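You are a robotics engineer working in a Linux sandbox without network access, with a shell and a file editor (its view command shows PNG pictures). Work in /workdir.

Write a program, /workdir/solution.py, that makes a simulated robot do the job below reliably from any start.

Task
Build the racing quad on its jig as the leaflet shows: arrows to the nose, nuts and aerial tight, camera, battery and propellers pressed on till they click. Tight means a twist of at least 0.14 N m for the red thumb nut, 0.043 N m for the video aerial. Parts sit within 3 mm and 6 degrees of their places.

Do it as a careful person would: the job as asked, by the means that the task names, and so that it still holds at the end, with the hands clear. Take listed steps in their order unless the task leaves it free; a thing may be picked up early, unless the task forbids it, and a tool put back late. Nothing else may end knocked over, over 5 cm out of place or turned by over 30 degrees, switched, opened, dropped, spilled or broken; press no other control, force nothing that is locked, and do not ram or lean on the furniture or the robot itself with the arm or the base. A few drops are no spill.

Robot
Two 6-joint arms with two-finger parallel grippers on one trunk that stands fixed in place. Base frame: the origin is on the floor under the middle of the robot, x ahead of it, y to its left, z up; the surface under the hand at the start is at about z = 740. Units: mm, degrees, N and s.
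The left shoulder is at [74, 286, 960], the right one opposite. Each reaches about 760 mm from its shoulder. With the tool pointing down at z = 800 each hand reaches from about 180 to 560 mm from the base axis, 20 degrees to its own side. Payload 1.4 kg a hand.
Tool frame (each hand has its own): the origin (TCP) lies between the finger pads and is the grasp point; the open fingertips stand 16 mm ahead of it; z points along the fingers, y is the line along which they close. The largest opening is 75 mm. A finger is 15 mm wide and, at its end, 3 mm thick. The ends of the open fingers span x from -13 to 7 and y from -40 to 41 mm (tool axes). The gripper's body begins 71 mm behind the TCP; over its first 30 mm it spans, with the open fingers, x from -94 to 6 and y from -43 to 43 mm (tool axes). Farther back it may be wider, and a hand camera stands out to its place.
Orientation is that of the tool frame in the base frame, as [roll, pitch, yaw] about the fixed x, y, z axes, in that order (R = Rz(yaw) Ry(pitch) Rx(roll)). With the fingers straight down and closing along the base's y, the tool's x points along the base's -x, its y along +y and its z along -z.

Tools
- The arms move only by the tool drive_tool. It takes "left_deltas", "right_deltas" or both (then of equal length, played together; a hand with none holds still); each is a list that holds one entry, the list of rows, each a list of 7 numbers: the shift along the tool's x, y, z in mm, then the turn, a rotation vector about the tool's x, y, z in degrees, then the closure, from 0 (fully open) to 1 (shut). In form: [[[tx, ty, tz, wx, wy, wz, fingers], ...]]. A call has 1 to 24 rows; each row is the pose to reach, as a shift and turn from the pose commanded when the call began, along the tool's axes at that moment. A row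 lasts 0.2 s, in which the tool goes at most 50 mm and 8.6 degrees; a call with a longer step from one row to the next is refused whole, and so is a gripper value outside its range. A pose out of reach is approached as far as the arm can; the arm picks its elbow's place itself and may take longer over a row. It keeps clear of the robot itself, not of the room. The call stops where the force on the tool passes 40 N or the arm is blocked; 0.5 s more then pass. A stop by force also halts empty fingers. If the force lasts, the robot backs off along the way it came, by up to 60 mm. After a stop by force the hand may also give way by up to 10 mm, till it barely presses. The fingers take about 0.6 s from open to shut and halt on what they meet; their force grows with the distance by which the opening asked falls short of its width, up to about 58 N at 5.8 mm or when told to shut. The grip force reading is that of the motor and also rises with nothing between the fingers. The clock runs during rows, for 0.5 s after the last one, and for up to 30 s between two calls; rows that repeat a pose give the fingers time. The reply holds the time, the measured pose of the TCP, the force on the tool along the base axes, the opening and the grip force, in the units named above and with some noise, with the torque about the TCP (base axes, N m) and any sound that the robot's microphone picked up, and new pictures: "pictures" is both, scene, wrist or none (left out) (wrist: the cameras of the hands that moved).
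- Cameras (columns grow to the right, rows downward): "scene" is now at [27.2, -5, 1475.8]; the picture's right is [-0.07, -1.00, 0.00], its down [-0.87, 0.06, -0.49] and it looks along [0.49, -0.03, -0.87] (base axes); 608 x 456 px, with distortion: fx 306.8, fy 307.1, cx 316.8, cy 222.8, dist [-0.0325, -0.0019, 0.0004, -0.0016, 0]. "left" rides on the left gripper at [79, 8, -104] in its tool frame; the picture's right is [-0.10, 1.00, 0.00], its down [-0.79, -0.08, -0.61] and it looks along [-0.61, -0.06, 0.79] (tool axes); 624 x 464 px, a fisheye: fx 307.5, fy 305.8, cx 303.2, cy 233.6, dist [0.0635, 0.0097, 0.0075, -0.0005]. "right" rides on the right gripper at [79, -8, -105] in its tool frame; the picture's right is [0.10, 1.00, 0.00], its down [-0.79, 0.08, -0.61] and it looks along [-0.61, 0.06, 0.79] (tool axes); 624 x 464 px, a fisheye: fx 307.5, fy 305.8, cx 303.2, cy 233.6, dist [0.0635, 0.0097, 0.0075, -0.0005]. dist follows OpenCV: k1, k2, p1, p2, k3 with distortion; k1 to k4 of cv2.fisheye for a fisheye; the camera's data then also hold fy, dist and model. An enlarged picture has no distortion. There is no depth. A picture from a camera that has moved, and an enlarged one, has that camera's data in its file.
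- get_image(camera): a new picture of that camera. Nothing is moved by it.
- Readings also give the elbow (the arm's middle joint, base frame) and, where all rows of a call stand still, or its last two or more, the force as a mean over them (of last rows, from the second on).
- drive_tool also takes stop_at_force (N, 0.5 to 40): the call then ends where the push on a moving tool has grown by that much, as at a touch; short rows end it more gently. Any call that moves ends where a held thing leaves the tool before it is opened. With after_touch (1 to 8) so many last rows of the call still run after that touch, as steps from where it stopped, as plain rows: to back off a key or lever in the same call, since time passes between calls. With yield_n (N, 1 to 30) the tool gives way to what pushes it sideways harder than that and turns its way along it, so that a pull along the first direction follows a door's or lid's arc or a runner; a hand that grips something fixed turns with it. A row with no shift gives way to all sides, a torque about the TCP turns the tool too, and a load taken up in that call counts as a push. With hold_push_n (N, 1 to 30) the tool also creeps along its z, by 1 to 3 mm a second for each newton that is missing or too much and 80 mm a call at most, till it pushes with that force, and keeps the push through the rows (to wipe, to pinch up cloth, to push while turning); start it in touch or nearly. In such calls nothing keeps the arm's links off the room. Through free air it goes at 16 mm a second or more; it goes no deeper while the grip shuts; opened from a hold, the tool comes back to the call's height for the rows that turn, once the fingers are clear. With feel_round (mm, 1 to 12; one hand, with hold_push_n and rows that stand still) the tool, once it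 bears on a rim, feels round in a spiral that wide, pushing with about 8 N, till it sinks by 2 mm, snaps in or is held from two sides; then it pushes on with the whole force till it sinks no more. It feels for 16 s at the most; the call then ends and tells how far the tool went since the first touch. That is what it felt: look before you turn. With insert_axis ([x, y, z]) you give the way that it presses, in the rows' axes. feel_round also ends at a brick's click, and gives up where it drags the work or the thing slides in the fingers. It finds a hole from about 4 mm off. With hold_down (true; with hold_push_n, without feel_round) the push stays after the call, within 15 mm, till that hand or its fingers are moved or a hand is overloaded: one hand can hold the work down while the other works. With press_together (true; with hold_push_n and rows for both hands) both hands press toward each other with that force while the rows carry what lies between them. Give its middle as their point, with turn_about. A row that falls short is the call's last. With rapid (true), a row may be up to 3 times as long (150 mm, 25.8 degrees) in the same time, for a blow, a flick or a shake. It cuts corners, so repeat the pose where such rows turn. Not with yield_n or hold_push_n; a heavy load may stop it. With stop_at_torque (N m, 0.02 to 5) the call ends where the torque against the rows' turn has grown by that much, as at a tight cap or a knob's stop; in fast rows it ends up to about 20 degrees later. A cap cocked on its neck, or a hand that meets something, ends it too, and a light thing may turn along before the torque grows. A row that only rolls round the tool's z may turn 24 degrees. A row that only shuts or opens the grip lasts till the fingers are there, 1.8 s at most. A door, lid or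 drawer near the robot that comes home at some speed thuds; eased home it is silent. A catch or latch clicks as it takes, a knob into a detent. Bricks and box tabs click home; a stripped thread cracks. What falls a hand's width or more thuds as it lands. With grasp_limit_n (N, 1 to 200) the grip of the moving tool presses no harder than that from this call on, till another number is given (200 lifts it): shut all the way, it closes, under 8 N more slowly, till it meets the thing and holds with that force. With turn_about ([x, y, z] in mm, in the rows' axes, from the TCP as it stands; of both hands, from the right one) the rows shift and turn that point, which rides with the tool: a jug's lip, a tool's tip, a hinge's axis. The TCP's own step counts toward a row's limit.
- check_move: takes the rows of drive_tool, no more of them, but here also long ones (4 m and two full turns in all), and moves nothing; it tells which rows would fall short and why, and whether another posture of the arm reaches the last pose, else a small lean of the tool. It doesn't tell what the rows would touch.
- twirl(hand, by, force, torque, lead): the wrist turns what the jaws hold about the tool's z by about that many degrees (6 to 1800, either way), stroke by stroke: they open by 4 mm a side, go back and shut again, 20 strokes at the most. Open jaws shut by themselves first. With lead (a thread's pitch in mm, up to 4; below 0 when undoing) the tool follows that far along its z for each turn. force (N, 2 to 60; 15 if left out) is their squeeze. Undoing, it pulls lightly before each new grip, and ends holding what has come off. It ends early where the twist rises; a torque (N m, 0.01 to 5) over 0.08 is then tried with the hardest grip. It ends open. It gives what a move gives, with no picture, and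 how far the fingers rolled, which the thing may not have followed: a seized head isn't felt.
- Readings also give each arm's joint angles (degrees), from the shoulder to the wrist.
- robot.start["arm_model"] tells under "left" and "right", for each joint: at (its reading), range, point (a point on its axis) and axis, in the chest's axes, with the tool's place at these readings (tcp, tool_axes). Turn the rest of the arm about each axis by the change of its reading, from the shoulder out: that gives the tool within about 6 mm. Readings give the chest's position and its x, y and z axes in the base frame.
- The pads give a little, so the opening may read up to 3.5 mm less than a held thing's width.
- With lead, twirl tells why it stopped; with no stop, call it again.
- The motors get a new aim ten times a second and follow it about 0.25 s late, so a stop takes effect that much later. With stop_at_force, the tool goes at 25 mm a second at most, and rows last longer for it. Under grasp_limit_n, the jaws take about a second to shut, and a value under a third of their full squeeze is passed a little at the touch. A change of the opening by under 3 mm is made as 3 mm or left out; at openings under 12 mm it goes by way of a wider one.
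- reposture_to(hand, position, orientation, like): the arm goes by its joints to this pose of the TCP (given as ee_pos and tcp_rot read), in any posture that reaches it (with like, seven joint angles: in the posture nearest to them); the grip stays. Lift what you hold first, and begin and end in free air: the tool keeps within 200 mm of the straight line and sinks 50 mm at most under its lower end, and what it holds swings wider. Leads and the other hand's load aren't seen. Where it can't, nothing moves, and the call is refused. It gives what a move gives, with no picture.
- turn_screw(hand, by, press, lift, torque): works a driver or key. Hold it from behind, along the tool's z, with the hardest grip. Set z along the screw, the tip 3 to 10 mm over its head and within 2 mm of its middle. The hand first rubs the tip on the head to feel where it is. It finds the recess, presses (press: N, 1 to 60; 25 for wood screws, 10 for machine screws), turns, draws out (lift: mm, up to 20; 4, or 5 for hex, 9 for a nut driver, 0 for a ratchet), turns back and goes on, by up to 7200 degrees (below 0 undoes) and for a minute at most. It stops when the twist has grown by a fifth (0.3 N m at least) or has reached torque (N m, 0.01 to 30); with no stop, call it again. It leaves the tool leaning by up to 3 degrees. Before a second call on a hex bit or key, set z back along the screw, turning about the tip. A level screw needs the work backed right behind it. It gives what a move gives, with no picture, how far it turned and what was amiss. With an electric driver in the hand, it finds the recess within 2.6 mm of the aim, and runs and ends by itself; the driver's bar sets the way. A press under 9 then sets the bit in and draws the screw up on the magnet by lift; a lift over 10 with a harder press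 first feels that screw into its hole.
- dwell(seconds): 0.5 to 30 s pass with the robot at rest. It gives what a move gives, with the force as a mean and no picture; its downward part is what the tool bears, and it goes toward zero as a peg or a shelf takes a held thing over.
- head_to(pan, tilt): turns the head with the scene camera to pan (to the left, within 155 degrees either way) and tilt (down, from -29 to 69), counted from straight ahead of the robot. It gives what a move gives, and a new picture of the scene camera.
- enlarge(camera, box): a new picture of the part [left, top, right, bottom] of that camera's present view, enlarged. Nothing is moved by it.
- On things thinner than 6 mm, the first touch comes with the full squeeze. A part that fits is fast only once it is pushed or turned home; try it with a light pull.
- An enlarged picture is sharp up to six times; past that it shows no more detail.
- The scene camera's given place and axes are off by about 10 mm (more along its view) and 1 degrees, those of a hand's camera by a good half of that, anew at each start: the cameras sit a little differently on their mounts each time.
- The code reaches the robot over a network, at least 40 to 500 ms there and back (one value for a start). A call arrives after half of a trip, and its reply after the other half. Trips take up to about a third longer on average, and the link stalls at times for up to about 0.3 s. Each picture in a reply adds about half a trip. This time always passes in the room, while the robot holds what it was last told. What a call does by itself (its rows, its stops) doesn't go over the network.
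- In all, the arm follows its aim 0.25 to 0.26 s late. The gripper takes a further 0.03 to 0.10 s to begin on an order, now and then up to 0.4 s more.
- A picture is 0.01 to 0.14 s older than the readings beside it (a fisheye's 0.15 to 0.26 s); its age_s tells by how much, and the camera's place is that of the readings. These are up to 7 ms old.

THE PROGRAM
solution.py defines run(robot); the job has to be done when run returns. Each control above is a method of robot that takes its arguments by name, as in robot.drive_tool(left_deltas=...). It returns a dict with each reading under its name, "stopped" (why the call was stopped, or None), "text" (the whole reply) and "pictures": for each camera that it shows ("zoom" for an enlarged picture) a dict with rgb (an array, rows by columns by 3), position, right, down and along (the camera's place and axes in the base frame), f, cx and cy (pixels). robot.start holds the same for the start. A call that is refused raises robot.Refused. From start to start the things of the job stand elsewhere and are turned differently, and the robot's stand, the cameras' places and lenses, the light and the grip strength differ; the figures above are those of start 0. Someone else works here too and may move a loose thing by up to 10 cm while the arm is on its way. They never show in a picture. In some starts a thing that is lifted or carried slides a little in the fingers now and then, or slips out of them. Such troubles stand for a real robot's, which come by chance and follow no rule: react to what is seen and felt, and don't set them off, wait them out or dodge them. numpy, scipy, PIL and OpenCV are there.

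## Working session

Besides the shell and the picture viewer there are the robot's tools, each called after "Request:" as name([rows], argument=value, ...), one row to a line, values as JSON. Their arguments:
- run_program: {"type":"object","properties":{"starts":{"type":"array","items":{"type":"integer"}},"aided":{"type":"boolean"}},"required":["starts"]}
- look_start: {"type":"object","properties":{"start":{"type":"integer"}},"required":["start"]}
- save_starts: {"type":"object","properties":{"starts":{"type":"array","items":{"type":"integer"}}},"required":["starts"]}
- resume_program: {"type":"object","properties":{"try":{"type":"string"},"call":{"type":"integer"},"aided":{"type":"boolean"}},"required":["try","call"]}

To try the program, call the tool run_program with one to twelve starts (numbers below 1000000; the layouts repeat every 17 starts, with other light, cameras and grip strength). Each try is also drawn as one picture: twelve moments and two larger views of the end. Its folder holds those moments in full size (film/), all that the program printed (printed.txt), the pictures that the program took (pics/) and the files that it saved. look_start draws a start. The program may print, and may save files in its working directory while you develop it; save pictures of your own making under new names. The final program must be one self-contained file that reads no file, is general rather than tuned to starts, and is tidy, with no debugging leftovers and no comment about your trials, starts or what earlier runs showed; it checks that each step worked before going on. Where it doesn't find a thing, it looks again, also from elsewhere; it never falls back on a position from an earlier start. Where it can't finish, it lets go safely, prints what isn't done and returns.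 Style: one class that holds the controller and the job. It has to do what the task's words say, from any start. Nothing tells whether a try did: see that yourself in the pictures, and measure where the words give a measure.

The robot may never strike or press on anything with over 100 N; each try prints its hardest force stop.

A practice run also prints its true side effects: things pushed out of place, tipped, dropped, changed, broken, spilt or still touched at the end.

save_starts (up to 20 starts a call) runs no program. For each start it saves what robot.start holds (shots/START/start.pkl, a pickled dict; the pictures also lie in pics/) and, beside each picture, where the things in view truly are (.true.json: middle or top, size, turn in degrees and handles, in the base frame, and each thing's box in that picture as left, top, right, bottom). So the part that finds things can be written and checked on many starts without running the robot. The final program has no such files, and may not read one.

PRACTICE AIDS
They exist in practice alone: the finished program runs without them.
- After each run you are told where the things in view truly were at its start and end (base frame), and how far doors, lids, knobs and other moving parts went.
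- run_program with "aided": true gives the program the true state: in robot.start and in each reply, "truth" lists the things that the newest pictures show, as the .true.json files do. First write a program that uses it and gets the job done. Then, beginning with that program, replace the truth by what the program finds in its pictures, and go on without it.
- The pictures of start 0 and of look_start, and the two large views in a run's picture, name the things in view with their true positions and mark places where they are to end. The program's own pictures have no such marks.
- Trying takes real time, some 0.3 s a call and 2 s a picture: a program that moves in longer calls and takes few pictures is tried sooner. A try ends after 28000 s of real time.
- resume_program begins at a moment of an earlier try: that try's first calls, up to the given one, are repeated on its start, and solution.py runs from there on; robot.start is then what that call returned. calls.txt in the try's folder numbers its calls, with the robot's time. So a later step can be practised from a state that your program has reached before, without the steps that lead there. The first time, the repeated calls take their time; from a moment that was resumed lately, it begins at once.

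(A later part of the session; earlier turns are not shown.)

```bash
cd /workdir; cat src/g_planning.py
```

```text
# ---------------------------------------------------------------- room for the hand

CELL, FAR = 1.25, 75.0
PEDESTAL_X, PEDESTAL_Z = 170.0, 895.0


def map_space(scene, walls):
    """For each millimetre of height, a map of how far it is to the nearest thing that stands so high."""
    things = [thing for thing in scene if thing.name != "leaflet"]
    corners = [carry(thing.T, thing.form.corners)[:, :2] for thing in things]
    origin = np.vstack(corners).min(0) - FAR
    tops = np.zeros(((np.vstack(corners).max(0) + FAR - origin) / CELL).astype(int), np.float32)
    for thing, outline in zip(things, corners):
        low, high = ((np.array([outline.min(0), outline.max(0)]) - origin) / CELL).astype(int)
        cells = np.mgrid[low[0]:high[0] + 2, low[1]:high[1] + 2].reshape(2, -1)
        eye = thing.T[:3, 3] + 20000 * UP
        rays = unit(np.c_[origin + CELL * cells.T, np.full(cells.shape[1], TABLE_Z)] - eye)
        depth = cast(thing.form, carry(inverse(thing.T), eye), rays @ thing.T[:3, :3])[0]
        tops[tuple(cells)] = np.maximum(tops[tuple(cells)], eye[2] + rays[:, 2] * depth - TABLE_Z)
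    gaps = np.empty((int(tops.max()) + 2, *tops.shape), np.uint8)
    for level, layer in enumerate(gaps):
        layer[:] = np.minimum(cv2.distanceTransform((tops <= level).view(np.uint8), cv2.DIST_L2, 3), FAR / CELL) * CELL * 3
    return Record(origin=origin, gaps=gaps, walls=walls)


def room(space, points, radii):
    """Two least gaps of a set of balls: the level one to the things, and half that to the walls and the robot's pedestal."""
    level = np.floor(points[..., 2] - radii - TABLE_Z - 0.2).astype(int)
    cells = np.clip((points[..., :2] - space.origin) / CELL + 0.5, 0, np.array(space.gaps.shape[1:]) - 1).astype(int)
    gap = np.where(level < 0, 0, space.gaps[level.clip(0, len(space.gaps) - 1), cells[..., 0], cells[..., 1]] / 3 - CELL / 2)
    clear = np.maximum(points[..., 0] - PEDESTAL_X, points[..., 2] - PEDESTAL_Z)
    for middle, normal, half_width in space.walls:
        clear = np.minimum(clear, np.maximum((middle - points) @ normal, np.abs((middle - points) @ unit(np.cross(UP, normal))) - half_width))
    return np.array([(gap - radii).min(-1), (clear - radii - 3).min(-1) / 2])


def hand_balls():
    """The hand as balls (x, y, z, radius, share of the opening that is added to y)."""
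    balls = []
    for z in (*np.arange(16, -10, -2.5), *np.arange(-12, -57, -5.5)):
        _, back, inner, thickness, _ = [np.interp(-z, -FINGER[:, 0], column) for column in FINGER.T]
        radius = max(0.0, -9 - z) * 0.09
        for x in np.linspace(back - 1, 7, int((8 - back) / (2.5 + radius)) + 1):
            balls += [(x, y * side, z, radius, side / 2) for y in (inner + radius, thickness) for side in (1, -1)]
    balls += [(x, y, z, 8, 0) for x in np.linspace(-91, 3, 10) for y in np.linspace(-40, 40, 9) for z in (-72,)]
    balls += [(x, y, -98, 8, 0) for x in (-91, -44, 3) for y in (-40, 0, 40)]
    balls += [(-44, 0, -115, 38, 0), (-44, 0, -160, 46, 0), (10, 0, -130, 22, 0), (48, 0, -122, 22, 0), (83, 0, -109, 23, 0)]
    return np.array(balls).T


HAND_BALLS = hand_balls()


def hand_room(space, tools, openings):
    """The room around the hand at each of these poses."""
    x, y, z, radii, share = HAND_BALLS
    y = y + share * np.reshape(openings, (-1, 1))
    local = np.stack(np.broadcast_arrays(x, y, z), -1)
    return room(space, local @ tools[:, :3, :3].transpose(0, 2, 1) + tools[:, None, :3, 3], radii)


def arm_room(space, side, postures):
    return room(space, links_of(side, postures)[1], np.array([55, 50, 48, 38]))


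def joint_room(postures):
    return np.minimum(postures - LOWEST, HIGHEST - postures).min(-1)


# ---------------------------------------------------------------- grasps
# A grasp is a pose of the tool in the part's frame.  Only the firm ones are used to seat a part.

PAD = np.array([(x, 0, z) for z in np.arange(16, -1, -0.5) for x in np.arange(6, -6.3 - 0.83 * (16 - z), -0.5)])
PITCHES = (0, 12, -12, 22, -22, 32, -32, 40, -40, 46, -46)
REGRASP_COST = 14.0


def grasps_at(point, yaws, width, floor, handicap=0.0):
    """Grasps from above whose pads meet at a point of the part, with the fingertips at the height floor.
    At yaw 0 they close along the part's y."""
    grasps = []
    for pitch in PITCHES:
        R = DOWN @ turn("y", -pitch)
        pad = PAD @ R.T
        lift = floor - pad[:, 2].min()
        middle = pad[np.abs(pad[:, 2] + lift - point[2]) < 0.6, 0].mean()
        grasps += [Record(T=flat(*point[:2], 0, yaw + half) @ pose((-middle, 0, lift), R), width=width, cost=handicap, firm=True, rough=False)
                   for yaw in yaws for half in (0, 180)]
    return grasps


def grasps_round(point, axis, width, depth):
    """Grasps from all sides that close along one of the part's axes, with the point that deep between the pads."""
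    onto = {"x": turn("z", 90), "y": np.eye(3), "z": turn("x", 90)}[axis]
    angles = [quarter + angle for quarter in (0, 90, 180, 270) for angle in (0, 15, 30, 39, 43, 47, 51, 60, 75)]
    return [Record(T=pose(point, onto @ turn("YZ", (angle, half))) @ pose((0, 0, depth - 16)), width=width, cost=1.0, firm=False,
                   rough=False) for angle in angles for half in (0, 180)]


def grasps_on_side(height, radius):
    """Grasps on a round part that lies on its side, that far along its axis."""
    grasps = grasps_at((0, 0, 0), [0], 2 * radius, max(1.2 - radius, -6), 1)
    for grasp in grasps:
        grasp.T, grasp.firm = pose((0, 0, height), turn("y", 90)) @ grasp.T, False
    return grasps


def make_grasps():
    plate = grasps_at((0, 0, 29), (45, 135), 46.1, 21)
    for i in (-1, 1):
        plate += grasps_at((STACK * i, 0, 29), [0], 33.5, 21, 1) + grasps_at((0, STACK * i, 29), [90], 33.5, 21, 1)
    arm = grasps_at((MOTOR, 0, 14), range(0, 180, 15), 25, 9, 16)
    for x, handicap in (14, 1.5), (26, 0.3), (38, 0), (52, 1.5):
        arm += grasps_at((x, 0, 3.8), [0], 14, 1.3, handicap)
    board = grasps_at((0, 0, 7), (45, 135), 50.2, 2.5) + grasps_at((0, 0, 3.6), (0, 90), 36.4, 1.5, 5)
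    propeller = grasps_at((0, 0, 6), (0,), 14, 2) + grasps_at((0, 0, 6), (-15, 15), 14, 2, 1) + grasps_at((0, 0, 6), (-28, 28), 14, 2, 3)
    camera = grasps_at((0, 0, 20.5), [0], 19.2, 15.5) + grasps_round((4.3, 0, 19.5), "x", 27.8, 3.5)
    camera += grasps_round((0, 0, 13), "y", 19.2, 3.5) + grasps_round((0, 0, 13.15), "z", 26.3, 3.5)
    return {"bottom plate": plate, "green arm": arm, "purple arm": arm,
            "red board": board, "blue board": board, "yellow board": board, "camera": camera,
            "sleeve": grasps_at((0, 0, 34), [0], 12, 26) + grasps_on_side(31, 6),
            "top plate": grasps_at((0, 0, 5.5), [0], 38, 1),
            "nut": grasps_at((0, 0, 10), [0], 19.4, 5.5) + grasps_on_side(4.5, 9.7) + grasps_on_side(10, 9.7),
            "aerial": grasps_at((0, 0, 59), [0], 17.8, 52) + grasps_on_side(58, 8.9),
            "green propeller": propeller, "purple propeller": propeller,
            "battery": grasps_at((0, 0, 18), [0], 31, 11.5) + grasps_at((0, 0, 18), [90], 59.8, 11.5, 1)}


def pinches_on(part):
    """Rough grasps from many sides, on any piece of a part as it lies.  The part may turn in them."""
    turns = part.T[:3, :3].T @ np.array([turn("z", yaw) @ DOWN @ turn("yx", (-pitch, lean)) for yaw in range(0, 360, 15)
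                                         for pitch in (0, 15, -15, 30, -30, 42) for lean in (0, 10, -10, 19, -19, 27, -27)])
    grasps = []
    for piece, middle in zip(part.form.solids, part.form.middles):
        rates = np.array([1, -1])[:, None, None] * (turns[:, :, 1] @ piece.faces[:, :3].T)
        ends = -(piece.faces @ (*middle, 1)) / np.maximum(rates, 1e-6)
        square = np.take_along_axis(rates, ends.argmin(2)[..., None], 2).min((0, 2))
        for R, (ahead, behind), squareness in zip(turns, ends.min(2).T, square):
            if squareness > 0.83 and 4 < ahead + behind < 60 and np.ptp(piece.corners @ part.T[2, :3]) > 4.5:
                grasps += [Record(T=pose(middle, R) @ pose((0, (ahead - behind) / 2, depth - 16)), width=ahead + behind, firm=False,
                                  rough=True, cost=20 - depth + 50 * (1 - squareness) + norm(middle - part.form.middle) / 10)
                           for depth in (0.5, 3, 6)]
    return grasps


def alike_poses(name, T):
    """The poses in which a part is the same as in T."""
    return np.array([T @ flat(0, 0, 0, yaw) for yaw in range(0, 360, KINDS[name].period or 15)])


def rate_grasps(space, arm, tools, widths, lift):
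    """The cost of having the hand at each pose and up to lift above it, and how wide it had best open there.
    At width 0 the fingers stay shut."""
    costs, openings = np.full(len(tools), np.inf), widths + 0.0
    above = raised(tools, lift)
    above[:, :2, 3] += 7 * unit((tools[:, :3, 3] - shoulder_of(arm.side))[:, :2])
    postures = posture_for(arm, np.array([tools, above]))
    spare = joint_room(postures).min(0)
    able = np.nonzero((spare > 2) & (arm_room(space, arm.side, postures).min((0, 1)) > 0) & (tools[:, 2, 2] < -0.5)
                      & (np.abs(tools[:, 2, 1]) * np.sign(widths) < 0.5))[0]
    able = able[hand_room(space, tools[able], widths[able]).min(0) > -0.7]
    if len(able):
        tried = np.minimum(widths[able] + np.array([[16], [12], [9], [6.5]]) * np.sign(widths[able]), 75)
        gaps = np.array([hand_room(space, tools[able], opening).min(0) for opening in tried])
        openings[able] = tried[gaps.argmax(0), np.arange(len(able))]
        gap, reach = gaps.max(0), norm((tools[able, :3, 3] - shoulder_of(arm.side))[:, :2])
        costs[able] = np.where(gap > 0.9, 0.8 * np.maximum(5 - gap, 0) ** 2, np.inf) + 7 * (1 + tools[able, 2, 2])
        costs[able] += np.maximum(14 - spare[able], 0) ** 2 / 30 + np.maximum(reach - 480, 0) ** 2 / 2000
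    return costs, openings


def rate_site(space, arms, grasps, poses, lift=65, turning=False):
    """For each arm and grasp, the best of the alike poses of a part, its cost and the opening there.
    For turning, the hand has to be free to make a clockwise stroke from that pose."""
    tools = (poses[:, None] @ np.array([grasp.T for grasp in grasps])).reshape(-1, 4, 4)
    widths = np.tile([grasp.width for grasp in grasps], len(poses))
    rated = np.array([rate_grasps(space, arm, tools, widths, lift) for arm in arms])
    costs, openings = rated.reshape(len(arms), 2, len(poses), -1).transpose(1, 2, 0, 3)
    strokes = np.zeros_like(costs)
    if turning:
        steps = np.arange(3, 11)
        runs = np.maximum.accumulate([np.roll(costs, k, 0) for k in range(11)])[steps] + 50 / steps[:, None, None, None] - 5
        costs, strokes = runs.min(0), steps[runs.argmin(0)] * 360 / len(poses)
    best = costs.argmin(0)
    openings, strokes = (np.take_along_axis(values, best[None], 0)[0] for values in (openings, strokes))
    return Record(costs=costs.min(0), poses=poses[best], openings=openings, strokes=strokes)


def footprint(form, T):
    """Some points of a shape's plan, just over its lowest point."""
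    points = carry(T, form.edges[::len(form.edges) // 50, :3])
    return points * (1, 1, 0) + (carry(T, form.corners)[:, 2].min() + 1) * UP


def on_table(table, point, margin):
    return cv2.pointPolygonTest(table[:, :2].astype(np.float32), tuple(point[:2]), True) > margin


def free_spots(space, table, form):
    """Two spots of the bare table, with room for the shape, that both hands reach."""
    grid = np.mgrid[table[:, 0].min():table[:, 0].max():15, table[:, 1].min():table[:, 1].max():15].reshape(2, -1).T
    grid = np.array([(*p, TABLE_Z) for p in grid if on_table(table, p, 25 + form.radius / 2)])
    ring = np.array([0.7 * form.radius * turn("z", yaw)[0] for yaw in range(0, 360, 30)] + [(0, 0, 0)]) + UP
    gaps = room(space, grid[:, None, None] + ring[:, None], 0).min(0)
    reach = np.max([norm((grid - shoulder_of(side))[:, :2]) for side in SIDES], 0)
    merit = gaps.clip(0, 50).mean(1) + gaps.min(1).clip(0, 30) - 0.3 * np.maximum(reach - 480, 0) - 0.6 * np.maximum(290 - grid[:, 0], 0)
    first = grid[merit.argmax()]
    return first, grid[(merit - 200 * (norm(grid - first) < 110)).argmax()]


def free_places(space, table, name, form, attitudes):
    """Poses in which a part can be laid down on the bare table."""
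    places = [flat(*spot, yaw) @ resting(form, attitude) for spot in free_spots(space, table, form) for attitude in attitudes
              for yaw in np.arange(0, 360 if any(attitude) else KINDS[name].period or 1, 22.5)]
    return [T for T in places if room(space, footprint(form, T), 0).min() > 9]


def first_move(arms, grasps, start, goal, stops=()):
    """The first of the cheapest moves that take a part from one rated site to another, by way of stops."""
    handicaps = np.array([grasp.cost for grasp in grasps])
    finish = goal.costs + [0 if grasp.firm else np.inf for grasp in grasps]
    onward = finish[None]
    for _ in range(4 if stops else 0):
        holding = onward.min(0) + handicaps
        onward = np.array([finish] + [stop.costs + REGRASP_COST + (stop.costs + holding).min() for stop in stops])
    costs = start.costs + handicaps + onward
    site, *choice = np.unravel_index(costs.argmin(), costs.shape)
    end, choice = [goal, *stops][site], tuple(choice)
    hardship = (start.costs + handicaps).min() if np.isfinite(costs.min()) else np.inf
    return Record(cost=costs.min(), hardship=hardship, final=end is goal, arm=arms[choice[0]], grasp=grasps[choice[1]],
                  start=start.poses[choice], goal=end.poses[choice], opening=start.openings[choice], release=end.openings[choice],
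                  stroke=end.strokes[choice])


def touches_on(part):
    """Poses of the shut hand whose fingertips bear on a part's top, over its centre."""
    spot = carry(part.T, part.form.centre)
    eye = spot + 20000 * UP
    rays = unit(spot + 3 * np.c_[CORNERS, np.zeros(4)] - eye)
    spot[2] = eye[2] + (rays[:, 2] * trace([part], eye, rays)[0]).max()
    return np.array([pose(spot, turn("z", yaw) @ DOWN @ turn("yx", (-pitch, lean))) @ pose((-6 * np.sign(pitch), 0, -16))
                     for yaw in range(0, 360, 15) for pitch in (0, 20, -20, 35, -35, 45) for lean in (0, 15, -15, 30, -30, 42, -42)])


def best_drag(space, others, table, arms, grasps, part):
    """The best way to drag a part, under shut fingertips, to where it is easily grasped.
    They bear on it behind its centre, so that it doesn't tip."""
    touches, foot = touches_on(part), footprint(part.form, part.T)
    fitness = [rate_grasps(space, arm, raised(touches, 3.5), np.zeros(len(touches)), 65)[0] for arm in arms]
    handicaps = np.array([grasp.cost if grasp.firm else REGRASP_COST for grasp in grasps])
    best = Record(cost=np.inf)
    for bearing in range(0, 360, 20) if foot[0, 2] < TABLE_Z + 4 else ():
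        shifts = np.arange(0, 141, 7)[:, None] * turn("z", bearing)[:, 0]
        gaps = room(others, foot + shifts[:, None], 0)
        crowding = np.cumsum(np.maximum(np.minimum(gaps[:, :1], 3) - gaps, 0).sum(0))
        for k in (6, 10, 15, 20):
            place = shifted(part.T, shifts[k])
            cost = crowding[k] + k / 4 + np.maximum(15 - gaps[:, k].min(), 0)
            if cost > min(best.cost, 40) or not on_table(table, carry(place, part.form.middle), 20 + part.form.radius / 2):
                continue
            cost += (rate_site(others, arms, grasps, alike_poses(part.name, place)).costs + handicaps).min()
            for arm, order in zip(arms, np.argsort(fitness)):
                tools = shifted(touches[order[:30]], -shifts[1] / 2)
                costs = np.max([rate_grasps(others if j else space, arm, shifted(tools, shifts[j] + 3.5 * UP), np.zeros(30), 55)[0]
                                for j in (0, k // 3, 2 * k // 3, k)], 0)
                if cost + costs.min() < best.cost:
                    best = Record(cost=cost + costs.min(), arm=arm, part=part, grasp=None, tool=tools[costs.argmin()], shift=shifts[k])
    best.hardship = best.cost + 6
    return best


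def best_release(space, table, arm, part, T, grasp):
    """The best way to let a part, now turned as in T, down on the bare table: as low and as nearly upright as the grasp allows."""
    righting = unit(np.cross(T[:3, 2], UP)) * tilt_of(T)
    turns = [flat(0, 0, 0, yaw) @ pose_of(np.r_[0, 0, 0, share * righting]) @ pose(rotation=T[:3, :3]) @ pose(-part.form.middle)
             for share in (1, 0.85, 0.7, 0.5, 0.3, 0) for yaw in range(0, 360, 30)]
    falls = np.repeat([0, 3, 8, 16, 30], len(turns))
    lows = np.array([raised(R, fall - carry(R, part.form.corners)[:, 2].min()) for fall, R in zip(falls, turns * 5)])
    best = Record(cost=np.inf)
    for spot in free_spots(space, table, part.form):
        goals = shifted(lows, spot)
        costs, openings = rate_grasps(space, arm, goals @ grasp.T, np.full(len(goals), grasp.width), 50)
        costs += [tilt_of(goal) / 4 + max(0, 8 - room(space, footprint(part.form, goal), 0).min()) for goal in goals] + falls / 2
        if costs.min() < best.cost:
            best = Record(cost=costs.min(), final=False, arm=arm, part=part, grasp=grasp, goal=goals[costs.argmin()],
                          release=openings[costs.argmin()])
    return best


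def best_pinch(space, others, table, arms, part):
    """The best way to take a part that lies awkwardly by any piece of it, and to let it down elsewhere."""
    grasps, best = pinches_on(part), Record(cost=np.inf, hardship=np.inf)
    if grasps:
        start = rate_site(space, arms, grasps, part.T[None])
        costs = start.costs + [grasp.cost for grasp in grasps]
        for choice in zip(*np.unravel_index(np.argsort(costs, None)[:min(12, np.isfinite(costs).sum())], costs.shape)):
            move = best_release(others, table, arms[choice[0]], part, part.T, grasps[choice[1]])
            if move.cost + costs[choice] < best.cost:
                best = move
                best.cost, best.hardship = move.cost + costs[choice], costs[choice] + 6
                best.start, best.opening = part.T, start.openings[choice]
    return best


def vantage(space, arms, point, roll):
    """The arm and the pose of its hand that give a good view of a point, or None."""
    options = [(30.0, None, None)]
    for arm in arms:
        out = point - shoulder_of(arm.side)
        turns = [turn("z", np.degrees(np.arctan2(out[1], out[0])) + roll) @ DOWN @ turn("y", pitch) for pitch in (20, 10, 0, -12, -25)]
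        tools = np.array([pose(point - distance * (R @ arm.mount[:3, 2]), R) for R in turns for distance in (130, 170)])
        costs = rate_grasps(space, arm, tools, np.full(len(tools), 60.0), 10)[0] + 0.3 * np.arange(len(tools)) + 3 * arm.parked
        options.append((costs.min(), arm, tools[costs.argmin()]))
    return min(options, key=lambda option: option[0])[1:]


# ---------------------------------------------------------------- ways through the air

def park_posture(side):
    return np.array([10 * SIDES[side], -20, 90, 75, 0, 0.0])


def line(a, b, stride):
    """Poses from a to b, b included, no farther apart than stride mm or a fifth as many degrees."""
    change = step_of(inverse(a) @ b)
    count = int(max(norm(change[:3]), 5.5 * norm(change[3:])) / stride) + 1
    return [a @ pose_of(change * (k + 1) / count) for k in range(count)]


def within_reach(arm, T):
    """The pose, drawn towards the shoulder as far as the joints need."""
    inward = unit((shoulder_of(arm.side) - T[:3, 3]) * (1, 1, 0))
    drawn = np.array([shifted(T, pull * inward) for pull in range(0, 120, 3)])
    return drawn[np.minimum(joint_room(posture_for(arm, drawn)), 2).argmax()]


def way_between(space, arm, start, goal, opening, load):
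    """Postures that lead from one pose of the hand to another, as low as is safe, or None.
    The load is given as points in the tool frame."""
    def least_room(postures):
        tools = true_tool(arm, links_of(arm.side, postures)[0], arm.errors)
        gaps = [hand_room(space, tools, opening), arm_room(space, arm.side, postures) + 4]
        if len(load):
            gaps.append(room(space, load @ tools[:, :3, :3].transpose(0, 2, 1) + tools[:, None, :3, 3], 8) + 8)
        return np.min(gaps, 0), tools[:, :3, 3]

    low, best = min(start[2, 3], goal[2, 3]), (-3, None)
    for height, pull in sorted(((h, p) for h in range(0, 200, 15) for p in (0, 0.1, 0.2, 0.35, 0.6)), key=lambda c: c[0] + 200 * c[1]):
        ends = [within_reach(arm, raised(T, max(0, low + height - T[2, 3]))) for T in (start, goal)]
        a, b = posture_for(arm, np.array(ends))
        share = np.linspace(0, 1, 2 + int(np.abs(b - a).max() / 2))[:, None]
        middle = a + (b - a) * share
        middle[:, 1:4] += (park_posture(arm.side) - middle)[:, 1:4] * pull * np.sin(np.pi * share) ** 0.7
        way = np.vstack([posture_for(arm, np.array(line(start, ends[0], 15))), middle,
                         posture_for(arm, np.array(line(ends[1], goal, 15)))])
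        gaps, places = least_room(way)
        wanted = [gaps[:, [k]] - 2 + np.outer((1 / 12, 0), norm(places - places[k])) for k in (0, -1)]
        margin = (gaps - np.minimum(np.min(wanted, 0), 9)).min()
        if margin >= 0:
            return way
        best = max(best, (margin, way), key=lambda option: option[0])
    return best[1]
```

View /workdir/runs/030_start23/ov347.jpg

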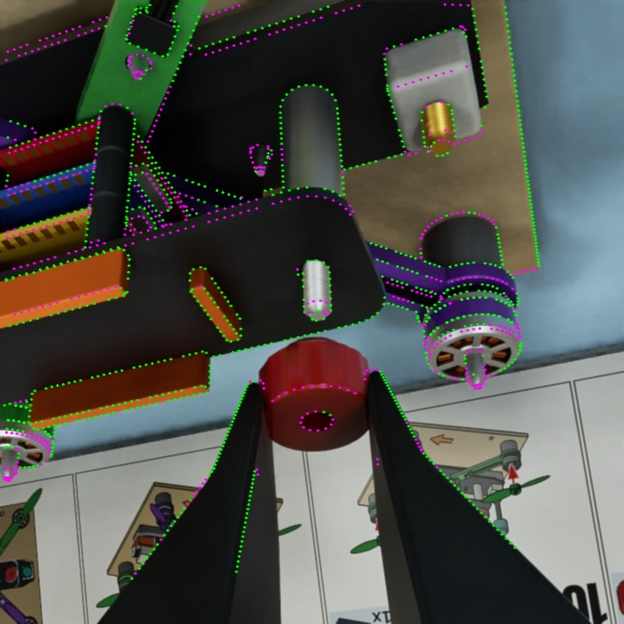

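```bash
cd /workdir; cat dev/rp.py; cat dev/hook.py; cat src/d_vision.py
```

```text
# replay of saved looks
import sys,os,glob
os.environ['OMP_NUM_THREADS']='1';os.environ['OPENBLAS_NUM_THREADS']='1'
for _f in sorted(glob.glob('/workdir/src/*.py'))+['/workdir/dev/hook.py']: exec(compile(open(_f).read(),_f,'exec'))
def LOG(*a): print(' '.join(' '.join(map(str,a)).split()))
def picture(run,n):
    C=[l.split() for l in open(f'/workdir/runs/{run}/calls.txt')];k=sum(c[3].startswith('enlarge') and int(c[0])>n for c in C if c[0].isdigit())
    f=sorted(glob.glob(f'/workdir/runs/{run}/pics/*_zoom.json'))[-1-k][:-5];p=json.load(open(f+'.json'));p={k:np.array(v) if isinstance(v,list) else v for k,v in p.items()};p['rgb']=cv2.imread(f+'.png')[...,::-1].copy();return p
class Rob:
    Refused=KeyError
    def __init__(s,run): s.run=run;s.start=pickle.load(open(f'/workdir/runs/{run}/start.pkl','rb'))
    def enlarge(s,**k): return dict(pictures=dict(zoom=picture(s.run,s.n)))
_B={}
def builder(run,n):
    if 'b' not in _B: _B['b']=Dev(Spy(Rob(run)))
    b=_B['b'];b.robot.r=Rob(run);b.robot.r.n=n;b.robot.n=n-1
    side,points,a,k=load_state(b,f'/workdir/runs/{run}/look{n}.pkl');arm=[x for x in b.arms if x.side==side][0]
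    b.__dict__.setdefault('moves',1)
    for t in b.scene:
        t.__dict__.setdefault('sought',0)
    return b,arm,points,a,k
def looks(run): return sorted(int(f.split('look')[-1][:-4]) for f in glob.glob(f'/workdir/runs/{run}/look*.pkl'))
def replay(run,n):
    b,arm,points,a,k=builder(run,n)
    try: v=b.look(arm,points,*a,**k)
    except Trouble as e: print('TROUBLE',e);v=None
    return b,arm,v
def resid(view,things,scene,sc=2):
    im=cv2.resize((np.clip(view.rgb/255,0,1)**.6*255).astype('u1'),None,fx=sc,fy=sc,interpolation=cv2.INTER_CUBIC)
    for t in things:
        s=visible_edges(view,t,scene,500)
        if len(s.points)<4: continue
        find_edges(s,5);m=misses(s)[0];uv=(pixels(view,carry(t.T,s.points))+.5)*sc-.5
        for p,n,d,k in zip(uv,s.normal,m,s.match):
            q=p+n*d*sc*6
            if k>.25: cv2.line(im,tuple((p*16).astype(int)),tuple((q*16).astype(int)),(0,255,0),1,cv2.LINE_AA,4)
            cv2.circle(im,tuple((p*16).astype(int)),20,(255,255,0) if k>.25 else (255,0,255),-1,cv2.LINE_AA,4)
    return im
os.chdir('/workdir/v')
if __name__=='__main__':
    for n in map(int,sys.argv[2:]) if sys.argv[2:] else looks(sys.argv[1]): replay(sys.argv[1],n)


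# ======== development harness
import pickle, json, os, time, traceback, io, sys
np.set_printoptions(precision=1, suppress=True, linewidth=220)
CFG = json.load(open('/workdir/dev/cfg.json'))
DEBUG = 0
def LOG(*a): print(*a, file=open('log.txt', 'a'))
class _P(pickle.Pickler):
    def persistent_id(self, o): return self.ids.get(id(o))
class _U(pickle.Unpickler):
    def persistent_load(self, k): return self.objs[k]
def _objs(b):
    d = {'f:' + n: f for n, f in b.forms.items()}; d.update(forms=b.forms, grasps=b.grasps, robot=b.robot); return d
def save_state(b, f, extra=None):
    p = _P(open(f, 'wb')); p.ids = {id(o): k for k, o in _objs(b).items()}; p.dump(({k: v for k, v in b.__dict__.items() if not callable(v)}, extra))
def load_state(b, f):
    u = _U(open(f, 'rb')); u.objs = _objs(b); d, extra = u.load(); b.__dict__.update(d); return extra
class Spy:
    def __init__(s, robot, n=0): s.r, s.n, s.start, s.Refused = robot, n, robot.start, robot.Refused
    def __getattr__(s, name):
        def f(**k):
            r = getattr(s.r, name)(**k); s.n += 1; s.last = r
            if name not in ('enlarge', 'head_to', 'check_move', 'get_image'):
                h = k.get('hand') or ('left' if 'left_deltas' in k else 'right' if 'right_deltas' in k else 'left')
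                rows = k.get(h + '_deltas', [[]])[0]
                odd = [l for l in r['text'].split('\n') if not l.startswith(('left', 'right', 'time', 'chest', 'head'))]
                LOG(f'  {s.n} {name[:5]} {h[0]} n{len(rows)}', ' '.join(f'{a[:9]}={b}' for a, b in k.items() if 'deltas' not in a and a not in ('hand', 'insert_axis')), np.array(r[h + '_ee_pos']),
                    'F', np.array(r[h + '_wrist_force']).round(0), *(('T', np.array(r[h + '_ft_torque']) * 100) if CFG.get('torque') else ()), 'o', r[h + '_opening'], 'g', r[h + '_grasp_force'], r['stopped'] or '', ' '.join(odd))
            return r
        return f
def overlay(view, things, scene):
    im = np.clip(view.rgb, 0, 255).astype(np.uint8).copy()
    for t in things:
        s = visible_edges(view, t, scene, 300)
        if len(s.points) < 4: continue
        find_edges(s, 3); ok = (s.match > .25) & (np.abs(misses(s)[0]) < 1.5)
        for p, o in zip(pixels(view, carry(t.T, s.points)), ok): cv2.circle(im, (int(p[0] * 16), int(p[1] * 16)), 12, (0, 255, 0) if o else (255, 0, 255), -1, cv2.LINE_AA, 4)
    return im
def short(n): return ''.join(w[:2] for w in n.split())
class Dev(QuadBuilder):
    def enlarged(self, camera, low, high):
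        p = super().enlarged(camera, low, high); self._pic = p; return p
    def look(self, arm, points, *a, **k):
        n = self.robot.n + 1; t0 = time.process_time(); grip = arm.grip; first = arm.first_grip; self._pic = None; self.__dict__.pop('_view', None)
        save_state(self, f'look{n}.pkl', (arm.side, points, a, k))
        try: return super().look(arm, points, *a, **k)
        finally:
            view = self.__dict__.pop('_view', None); self._pic = None
            if view is not None:
                others = [t for t in self.scene if t is not arm.held]
                e = inverse(view.prior) @ view.T; tip = step_of(arm.mount @ e @ inverse(arm.mount)); tip[:3] = (view.T @ inverse(arm.mount))[:3, :3] @ tip[:3]
                shown = [t for t in self.scene if len(visible_edges(view, t, others, 30).points) > 3]
                LOG(f'  {n} LOOK f{view.f:.0f} {time.process_time() - t0:.1f}s tip', tip, ' '.join(f'{short(t.name)}{100 * t.score:.0f}' for t in shown if t.sought > 15),
                    *(('grip', step_of(arm.grip @ inverse(grip)), 'SLID' * (arm.first_grip is not first)) if arm.held else ()))
                cv2.imwrite(f'ov{n}.jpg', overlay(view, shown + [view.riders[0][0]], others)[..., ::-1])
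    def zoom(self, arm, points):
        self._view = super().zoom(arm, points); return self._view
    def find_fingers(self, arm):
        super().find_fingers(arm); self.__dict__.pop('_view', None); LOG('mount', arm.side, step_of(arm.mount @ inverse(arm.given_mount)), step_of(inverse(arm.given_mount) @ arm.mount))
    def do_move(self, seats):
        k = self.moves; done = sum(s.part is not None for st in self.steps for s in st)
        self._pic = None; save_state(self, f'state{k}.pkl', self.robot.n); LOG(f'MOVE {k} done {done} call {self.robot.n}')
        if done >= CFG.get('until', 99): raise SystemExit
        try: super().do_move(seats)
        except Trouble as e: LOG('TROUBLE', e); raise
    def take(self, move, *a, **k):
        T = move.grasp.T; P = lambda T: round(np.degrees(np.arctan2(-T[2, 0], -T[2, 2])))
        LOG(' pick', move.part.name, move.arm.side, 'cost %.1f' % move.cost, 'final' if move.final else 'stop', 'w', move.grasp.width, 'at', T[:3, 3].round(), 'pitch', P(move.start @ T), P(move.goal @ T), 'open', move.opening, move.release, 'stroke', getattr(move, 'stroke', 'ROUGH'), 'from', move.start[:3, 3].round(), 'to', move.goal[:3, 3].round())
        return super().take(move, *a, **k)
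    def drag(self, move):
        LOG(' pick', move.part.name, move.arm.side, 'cost %.1f' % move.cost, 'drag', move.part.T[:3, 3], move.shift); super().drag(move)
    def get_on(self, *a):
        h = super().get_on(*a); LOG(' ON'); return h
    def check_seated(self, arm, part, goal, seat):
        try: super().check_seated(arm, part, goal, seat)
        finally: LOG(' seated', not part.loose, step_of(inverse(goal()) @ part.T))
    def find_parts(self, view, names):
        old = list(self.scene); super().find_parts(view, names)
        LOG('FOUND', ' '.join(f'{short(t.name)}{t.T[:3, 3].round().astype(int)}' + ('t%.0f' % tilt_of(t.T)) * bool(tilt_of(t.T) > 1) for t in self.scene if (self.moves or tilt_of(t.T) > 1) and not any(t is x for x in old)), 'n', len(self.scene))
    def prepare(self, seats):
        self._pic = None; save_state(self, f'prep{self.robot.n}.pkl', self.robot.n)
        try: super().prepare(seats)
        except Trouble as e: LOG('TROUBLE in prepare', e); raise
    def stroke(self, arm, goal, hold, start, end, *a, **k):
        m = (self.hand_pose(arm) - goal @ flat(0, 0, 0, start) @ hold)[:3, 3]
        stopped, lag = super().stroke(arm, goal, hold, start, end, *a, **k)
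        LOG(f"   turn {start:.0f} {yaw_of(inverse(goal) @ self.hand_pose(arm) @ inverse(hold)):.0f} lag {lag:.1f} Tz {self.robot.last[arm.side + '_ft_torque'][2]} o {arm.gap}", m if start == 0 else '', 'STOP' * bool(stopped))
        return stopped, lag
    def miss_of(self, arm, goal):
        r = super().miss_of(arm, goal); LOG(' at', step_of(inverse(goal()) @ self.held_pose(arm))); return r
    def descend(self, arm, T, height, beyond=0):
        r = super().descend(arm, T, height, beyond); H = self.hand_pose(arm); out = unit((T[:3, 3] - shoulder_of(arm.side)) * (1, 1, 0))
        if not beyond: LOG('   miss', np.array([out, SIDES[arm.side] * np.cross(out, UP), UP]) @ (H - T)[:3, 3], step_of(H @ inverse(T))[3:], 'r%.0f' % norm((T[:3, 3] - shoulder_of(arm.side))[:2]))
        return r
    def recognise(self, view):
        old = list(self.scene); super().recognise(view)
        LOG('SURVEY', self.robot.n, 'gone', [short(t.name) for t in old if not any(t is x for x in self.scene)])
    def get_ready(self): self.prepare(self.steps[0])
exec(open('/workdir/dev/extra.py').read())
def run(robot):
    resumed = robot.start.get('time', 0) > 0 or 'arm_model' not in robot.start
    if resumed:
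        start = pickle.load(open(f"/workdir/runs/{CFG['try']}/start.pkl", 'rb'))
        spy = Spy(robot); spy.start = start; b = Dev(spy); spy.n = load_state(b, f"/workdir/runs/{CFG['try']}/{CFG['state']}.pkl")
        if CFG['state'].startswith('look'): spy.n = int(CFG['state'][4:]) - 1
    else:
        start = robot.start; b = Dev(Spy(robot))
    pickle.dump(start, open('start.pkl', 'wb'))
    try: (experiment if 'experiment' in globals() else Dev.run)(b)
    except SystemExit: pass
    except Trouble as e: LOG('END', e)
    except Exception: LOG(traceback.format_exc()); print(traceback.format_exc()[-120:])

# ---------------------------------------------------------------- fitting models to pictures
# A body is a shape with a pose T, and what is believed of that pose: a mean (prior) and a
# covariance (spread) of the six-number step from it.  A view is a picture whose camera is such a body;
# its riders are bodies that move with the camera.

OPPONENT = np.array([[0.3, 0.3, 0.3], [0.707, -0.707, 0], [0.408, 0.408, -0.816]])
SEEN = 0.28  # the least share of a thing's edges that shows where the thing is


def spread_of(xy, z, tilt, yaw):
    return np.diag(np.square([xy, xy, z, tilt, tilt, yaw]))


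def level_spread(T, xy, z, tilt, yaw):
    """A spread along the room's axes, for a pose T in any attitude."""
    axes = np.kron(np.eye(2), T[:3, :3])
    return axes.T @ spread_of(xy, z, tilt, yaw) @ axes


def spread_within(T, sizes):
    """The spread of a pose T that wanders by these sizes along and about the axes it is given in."""
    lever = np.radians(np.cross(np.eye(3), T[:3, 3])).T
    axes = np.kron(np.eye(2), T[:3, :3].T) @ np.block([[np.eye(3), lever], [0 * lever, np.eye(3)]])
    return axes @ np.diag(np.square(sizes)) @ axes.T


def body(name, form, T, spread=None):
    return Record(name=name, form=form, T=T, prior=T, spread=spread, score=0.0, seen=0, sought=0, loose=False)


def settle(thing, T, spread):
    thing.T, thing.prior, thing.spread = T, T, spread


def tone(rgb):
    """Colours as brightness and two hues, in which a change of light is only an offset."""
    return (np.log(np.asarray(rgb, np.float32) + 10) @ OPPONENT.T).astype(np.float32)


def camera_pose(picture):
    return pose(picture["position"], np.array([picture["right"], picture["down"], picture["along"]]).T)


def make_view(picture, T=None, spread=None):
    rgb = picture["rgb"].astype(np.float32)
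    view = body("view", None, camera_pose(picture) if T is None else T, spread)
    view.f, view.centre, view.size = picture["f"], np.array([picture["cx"], picture["cy"]]), np.array(rgb.shape[1::-1])
    view.riders = []
    view.rgb, view.tones = cv2.GaussianBlur(rgb, (0, 0), 0.6), tone(cv2.GaussianBlur(rgb, (0, 0), 1.0))
    return view


def pixels(view, points):
    local = carry(inverse(view.T), points)
    return view.centre + view.f * local[..., :2] / np.maximum(local[..., 2:], 1e-3)


def sight_lines(view, uv):
    xy = (np.asarray(uv, float) - view.centre) / view.f
    return unit(np.concatenate([xy, np.ones_like(xy[..., :1])], -1)) @ view.T[:3, :3].T


def on_plane(view, uv, z):
    rays = sight_lines(view, uv)
    return view.T[:3, 3] + rays * (z - view.T[2, 3]) / np.minimum(rays[..., 2:], -1e-3)


def in_frame(view, uv, margin=0):
    return ((uv >= margin) & (uv <= view.size - 1 - margin)).all(-1)


def reach_for(view, thing, length):
    """So many mm at the thing, as a reach in pixels."""
    return int(np.clip(length * view.f / norm(thing.T[:3, 3] - view.T[:3, 3]), 5, 40))


def read_pixels(image, uv):
    uv = uv.astype(np.float32)
    grid = uv.reshape(len(uv), -1, 2)
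    found = cv2.remap(image, grid, None, cv2.INTER_LINEAR, borderMode=cv2.BORDER_REPLICATE)
    return found.reshape(*uv.shape[:-1], *image.shape[2:])


def trace(scene, eye, rays):
    """What the rays meet among the bodies or on the table: depth, shaded colour and which body."""
    depth = (TABLE_Z - eye[2]) / np.minimum(rays[:, 2], -1e-3)
    colour, owner = np.tile(np.array(TABLE_BLUE, float), (len(rays), 1)), np.full(len(rays), -1)
    for k, thing in enumerate(scene):
        back = inverse(thing.T)
        local_eye, local_rays = carry(back, eye), rays @ back[:3, :3].T
        offset = thing.form.middle - local_eye
        near = np.nonzero(offset @ offset - (local_rays @ offset) ** 2 < thing.form.radius ** 2)[0]
        if len(near):
            d, c, n = cast(thing.form, local_eye, local_rays[near])
            first = (d < depth[near]) | (np.isfinite(d) & (owner[near] < 0))
            shade = 0.58 + 0.42 * (n[first] @ thing.T[2, :3]).clip(-0.6, 1)
            depth[near[first]], colour[near[first]], owner[near[first]] = d[first], c[first] * shade[:, None], k
    return depth, colour, owner


def visible_edges(view, thing, scene, most=400):
    """Samples of the body's edges that should show in the view, with the tones on their two sides."""
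    eye = view.T[:3, 3]
    edge = edge_points(thing.form, carry(inverse(thing.T), eye))
    index = np.nonzero(edge.usable & in_frame(view, pixels(view, carry(thing.T, edge.points)), 4))[0]
    if len(index) > 3 * most:
        index = index[np.linspace(0, len(index) - 1, 3 * most).astype(int)]
    points, across = carry(thing.T, edge.points[index]), edge.across[index] @ thing.T[:3, :3].T
    distance = norm(points - eye)
    gap = np.maximum(1.5 * distance / view.f, 0.35 + 0.45 * edge.bevel[index])
    sides = np.vstack([points - across * gap[:, None], points + across * gap[:, None]])
    for rider, T in view.riders:
        rider.T = view.T @ T
    scene = [thing] + [other for other in scene + [rider for rider, _ in view.riders] if other is not thing]
    depth, colour, owner = trace(scene, eye, unit(sides - eye))
    depth, tones, owner = depth.reshape(2, -1) - distance, tone(colour).reshape(2, -1, 3), owner.reshape(2, -1)
    slack = 4 * gap + 0.5 + edge.bulge[index] * np.sqrt(gap)
    at_edge = (owner == 0) & (np.abs(depth) < slack)
    keep = np.where(edge.outline[index], at_edge[0] & (depth[1] > -4 * gap - 0.5), at_edge[0] & at_edge[1])
    keep &= norm(tones[1] - tones[0]) > 0.16
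    keep = np.nonzero(keep)[0]
    if len(keep) > most:
        keep = keep[np.linspace(0, len(keep) - 1, most).astype(int)]
    index, points = index[keep], points[keep]
    uv = pixels(view, points)
    tangent = unit(pixels(view, points + 0.1 * edge.tangent[index] @ thing.T[:3, :3].T) - uv)
    normal = tangent[:, ::-1] * (1, -1)
    normal *= np.sign(dot(normal, pixels(view, points + 0.1 * across[keep]) - uv))[:, None]
    return Record(view=view, thing=thing, index=index, points=edge.points[index], normal=normal,
                  inner=tones[0, keep], outer=tones[1, keep], outline=edge.outline[index])


def likeness(seen, expected):
    """From 0 to 1: how well steps of tone across an edge agree with the expected ones; shading may add to these."""
    shading = np.clip(seen[..., :1] - expected[..., :1], -0.35, 0.35)
    expected = expected + shading * np.float32([1, 0, 0])
    square = np.maximum(dot(expected, expected), 0.04)
    share = dot(seen, expected) / square
    miss = np.sqrt(np.maximum(dot(seen, seen) / square - share ** 2, 0))
    return np.clip(np.minimum(1.6 * share, 1) - 0.9 * miss / np.maximum(share, 0.6), 0, 1)


def find_edges(samples, reach):
    """Looks across each sampled edge, up to reach pixels either way, for its place in the picture."""
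    view, normal = samples.view, samples.normal
    uv = pixels(view, carry(samples.thing.T, samples.points))
    offsets = np.arange(-reach - 3, reach + 4)
    line = uv[:, None] + offsets[:, None] * normal[:, None]
    beside = 1.2 * normal[:, None, ::-1] * (1, -1)
    tones = read_pixels(view.tones, line)
    rgb = sum(read_pixels(view.rgb, line + k * beside) for k in (-1, 0, 1)) / 3
    match = likeness(tones[:, 4:] - tones[:, :-4], (samples.outer - samples.inner)[:, None])[:, 1:-1]
    slope = norm(rgb[:, 2:] - rgb[:, :-2])[:, 1:-1]
    before, here, after = slope[:, :-2], slope[:, 1:-1], slope[:, 2:]
    peak = (here >= before) & (here > after)
    merit = match * peak * (0.5 + 0.5 * here / (here.max(1, keepdims=True) + 1e-6))
    best = (merit * (1 - 0.5 * (offsets[3:-3] / (reach + 1)) ** 2)).argmax(1)
    pick = np.arange(len(uv)), best
    fine = 0.5 * (before - after)[pick] / np.minimum((before + after - 2 * here)[pick], -1e-6)
    samples.found = uv + normal * (offsets[3:-3][best] + fine.clip(-0.5, 0.5))[:, None]
    samples.match = match[pick] * peak[pick] * in_frame(view, samples.found, 2)
    samples.weight = samples.match * np.minimum(here[pick] / 20, 1) * np.where(samples.outline, 1, 0.5)


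def misses(samples):
    """How far, in pixels, the found edges lie from the model's, and how that changes with the
    steps of the body and of the camera."""
    view, thing, normal = samples.view, samples.thing, samples.normal
    relative = inverse(view.T) @ thing.T
    local = carry(relative, samples.points)
    xy = local[:, :2] / local[:, 2:]
    pull = np.c_[normal, -dot(normal, xy)] * view.f / local[:, 2:]
    pull_body = pull @ relative[:3, :3]
    return (dot(samples.found - view.centre - view.f * xy, normal),
            np.c_[pull_body, np.radians(np.cross(samples.points, pull_body))],
            -np.c_[pull, np.radians(np.cross(local, pull))])


def fit(views, things, scene, reach=12, most=400):
    """Moves the things and cameras that have a spread till the models lie on the pictures' edges.
    Each gets its remaining covariance as .doubt; each thing is told how many of its edge
    samples were .sought and .seen, and their ratio as .score."""
    free = [b for b in (*views, *things) if b.spread is not None]
    slot = {id(b): np.arange(6 * k, 6 * k + 6) for k, b in enumerate(free)}
    reaches = [r for r in (40, 24, 14, 8) if r < reach] + [5, 3, 3]
    for k, reach in enumerate([int(reach)] + reaches):
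        if k in (0, len(reaches) - 2):
            sets = [visible_edges(view, thing, scene, most) for view in views for thing in things]
            sets = [s for s in sets if len(s.points) > 3]
        for samples in sets:
            find_edges(samples, reach)
        for softness in (0.8 * reach, 0.45 * reach, 0.25 * reach):
            H, g = np.zeros((6 * len(free),) * 2), np.zeros(6 * len(free))
            for b in free:
                info = np.linalg.inv(b.spread)
                H[np.ix_(slot[id(b)], slot[id(b)])] = info
                g[slot[id(b)]] = -info @ step_of(inverse(b.prior) @ b.T)
            for samples in sets:
                miss, by_body, by_camera = misses(samples)
                weight = samples.weight / (1 + (miss / softness) ** 2) ** 2 / (0.5 + softness) ** 2
                movers = [(b, J) for b, J in ((samples.thing, by_body), (samples.view, by_camera)) if id(b) in slot]
                if movers:
                    where, J = np.concatenate([slot[id(b)] for b, _ in movers]), np.hstack([J for _, J in movers])
                    H[np.ix_(where, where)] += J.T @ (J * weight[:, None])
                    g[where] += J.T @ (miss * weight)
            steps = np.linalg.solve(H, g)
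            for b in free:
                b.T = b.T @ pose_of(steps[slot[id(b)]])
    doubt = np.linalg.inv(H)
    for b in free:
        b.doubt = doubt[np.ix_(slot[id(b)], slot[id(b)])]
    for thing in things:
        mine = [s for s in sets if s.thing is thing]
        hits = np.concatenate([(s.match > 0.25) & (np.abs(misses(s)[0]) < 1.5) for s in mine] or [[]])
        thing.seen, thing.sought, thing.score = hits.sum(), len(hits), hits.sum() / max(len(hits), 1)
    return sets


def best_shift(sets, reach, stride):
    """The shift in the picture that lays the sampled edges best on it, and how well they then agree."""
    view = sets[0].view
    uv = np.vstack([pixels(view, carry(s.thing.T, s.points)) for s in sets])
    normal, expected = np.vstack([s.normal for s in sets]), np.vstack([s.outer - s.inner for s in sets])
    keep = np.linspace(0, len(uv) - 1, min(len(uv), 160)).astype(int)
    span = np.arange(-(reach // stride), reach // stride + 1) * stride
    shifts = np.stack(np.meshgrid(span, span), -1).reshape(-1, 2)
    places, gap = uv[keep, None] + shifts, normal[keep, None] * (1.2 + 0.6 * stride)
    steps = read_pixels(view.tones, places + gap) - read_pixels(view.tones, places - gap)
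    agreement = likeness(steps, expected[keep, None]).mean(0)
    return shifts[agreement.argmax()], agreement.max()


def swing(view, point, shift):
    """The turn about the camera that moves a point by a shift in the picture."""
    uv = pixels(view, point)
    axis = np.cross(sight_lines(view, uv), sight_lines(view, uv + shift))
    return pose(view.T[:3, 3]) @ pose(rotation=Rotation.from_rotvec(axis).as_matrix()) @ pose(-view.T[:3, 3])


def lock_on(view, things, scene, reach):
    """Turns the camera, by up to reach pixels, to where the things' edges lie best on the picture."""
    sets = [s for s in (visible_edges(view, thing, scene, 120) for thing in things) if len(s.points) > 3]
    start, tried = view.T, []
    for roll in (0, -2, 2, -4, 4)[:1 + 2 * (reach // 40)] if sets else ():
        view.T = start @ flat(0, 0, 0, roll)
        shift, merit = best_shift(sets, reach, 2 + reach // 40)
        tried.append((merit, inverse(swing(view, view.T[:3, 3] + 200 * sight_lines(view, view.size / 2), shift)) @ view.T))
    view.T = max(tried, key=lambda trial: trial[0], default=(0, start))[1]


def share_found(things):
    return sum(thing.seen for thing in things) / max(1.0, sum(thing.sought for thing in things))


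def find_bearings(view, things, reach):
    """Fits the camera and the things in view from several starts and keeps the likeliest fit; tells if that was good."""
    trials = []
    for swing_reach, edge_reach in (reach, max(10, reach // 4)), (0, 18), (min(2 * reach + 20, 160), 20):
        camera, copies = copy(view), [copy(thing) for thing in things]
        if swing_reach:
            lock_on(camera, copies, copies, swing_reach)
        fit([camera], copies, copies, edge_reach, 250)
        change = step_of(inverse(view.prior) @ camera.T)
        surprise = np.sqrt(change @ np.linalg.solve(view.spread, change))
        trials.append((share_found(copies) - 0.02 * max(0, surprise - 5), camera, copies))
        if trials[-1][0] > 0.68:
            break
    merit, camera, copies = max(trials, key=lambda trial: trial[0])
    if merit < SEEN:
        return False
    for original, fitted in zip([view, *things], [camera, *copies]):
        vars(original).update(vars(fitted))
    return True


def seek(view, thing, scene, spread, tries):
    """A copy of the thing, fitted from several starts within a spread, in a view that is taken as true."""
    camera, trials = copy(view), []
    camera.spread, scene = None, [other for other in scene if other is not thing]
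    for k, draw in enumerate(np.random.default_rng(1).normal(size=(tries, 6))):
        trial = body(thing.name, thing.form, thing.prior, spread)
        trial.T = thing.prior @ pose_of(np.linalg.cholesky(spread) @ draw * (k > 0))
        fit([camera], [trial], scene, reach_for(view, thing, 2.5 + min(k, 1)), 300)
        trials.append(trial)
    most = max(trial.sought for trial in trials)
    return max(trials, key=lambda trial: trial.seen / max(trial.sought, 0.7 * most, 1))
```

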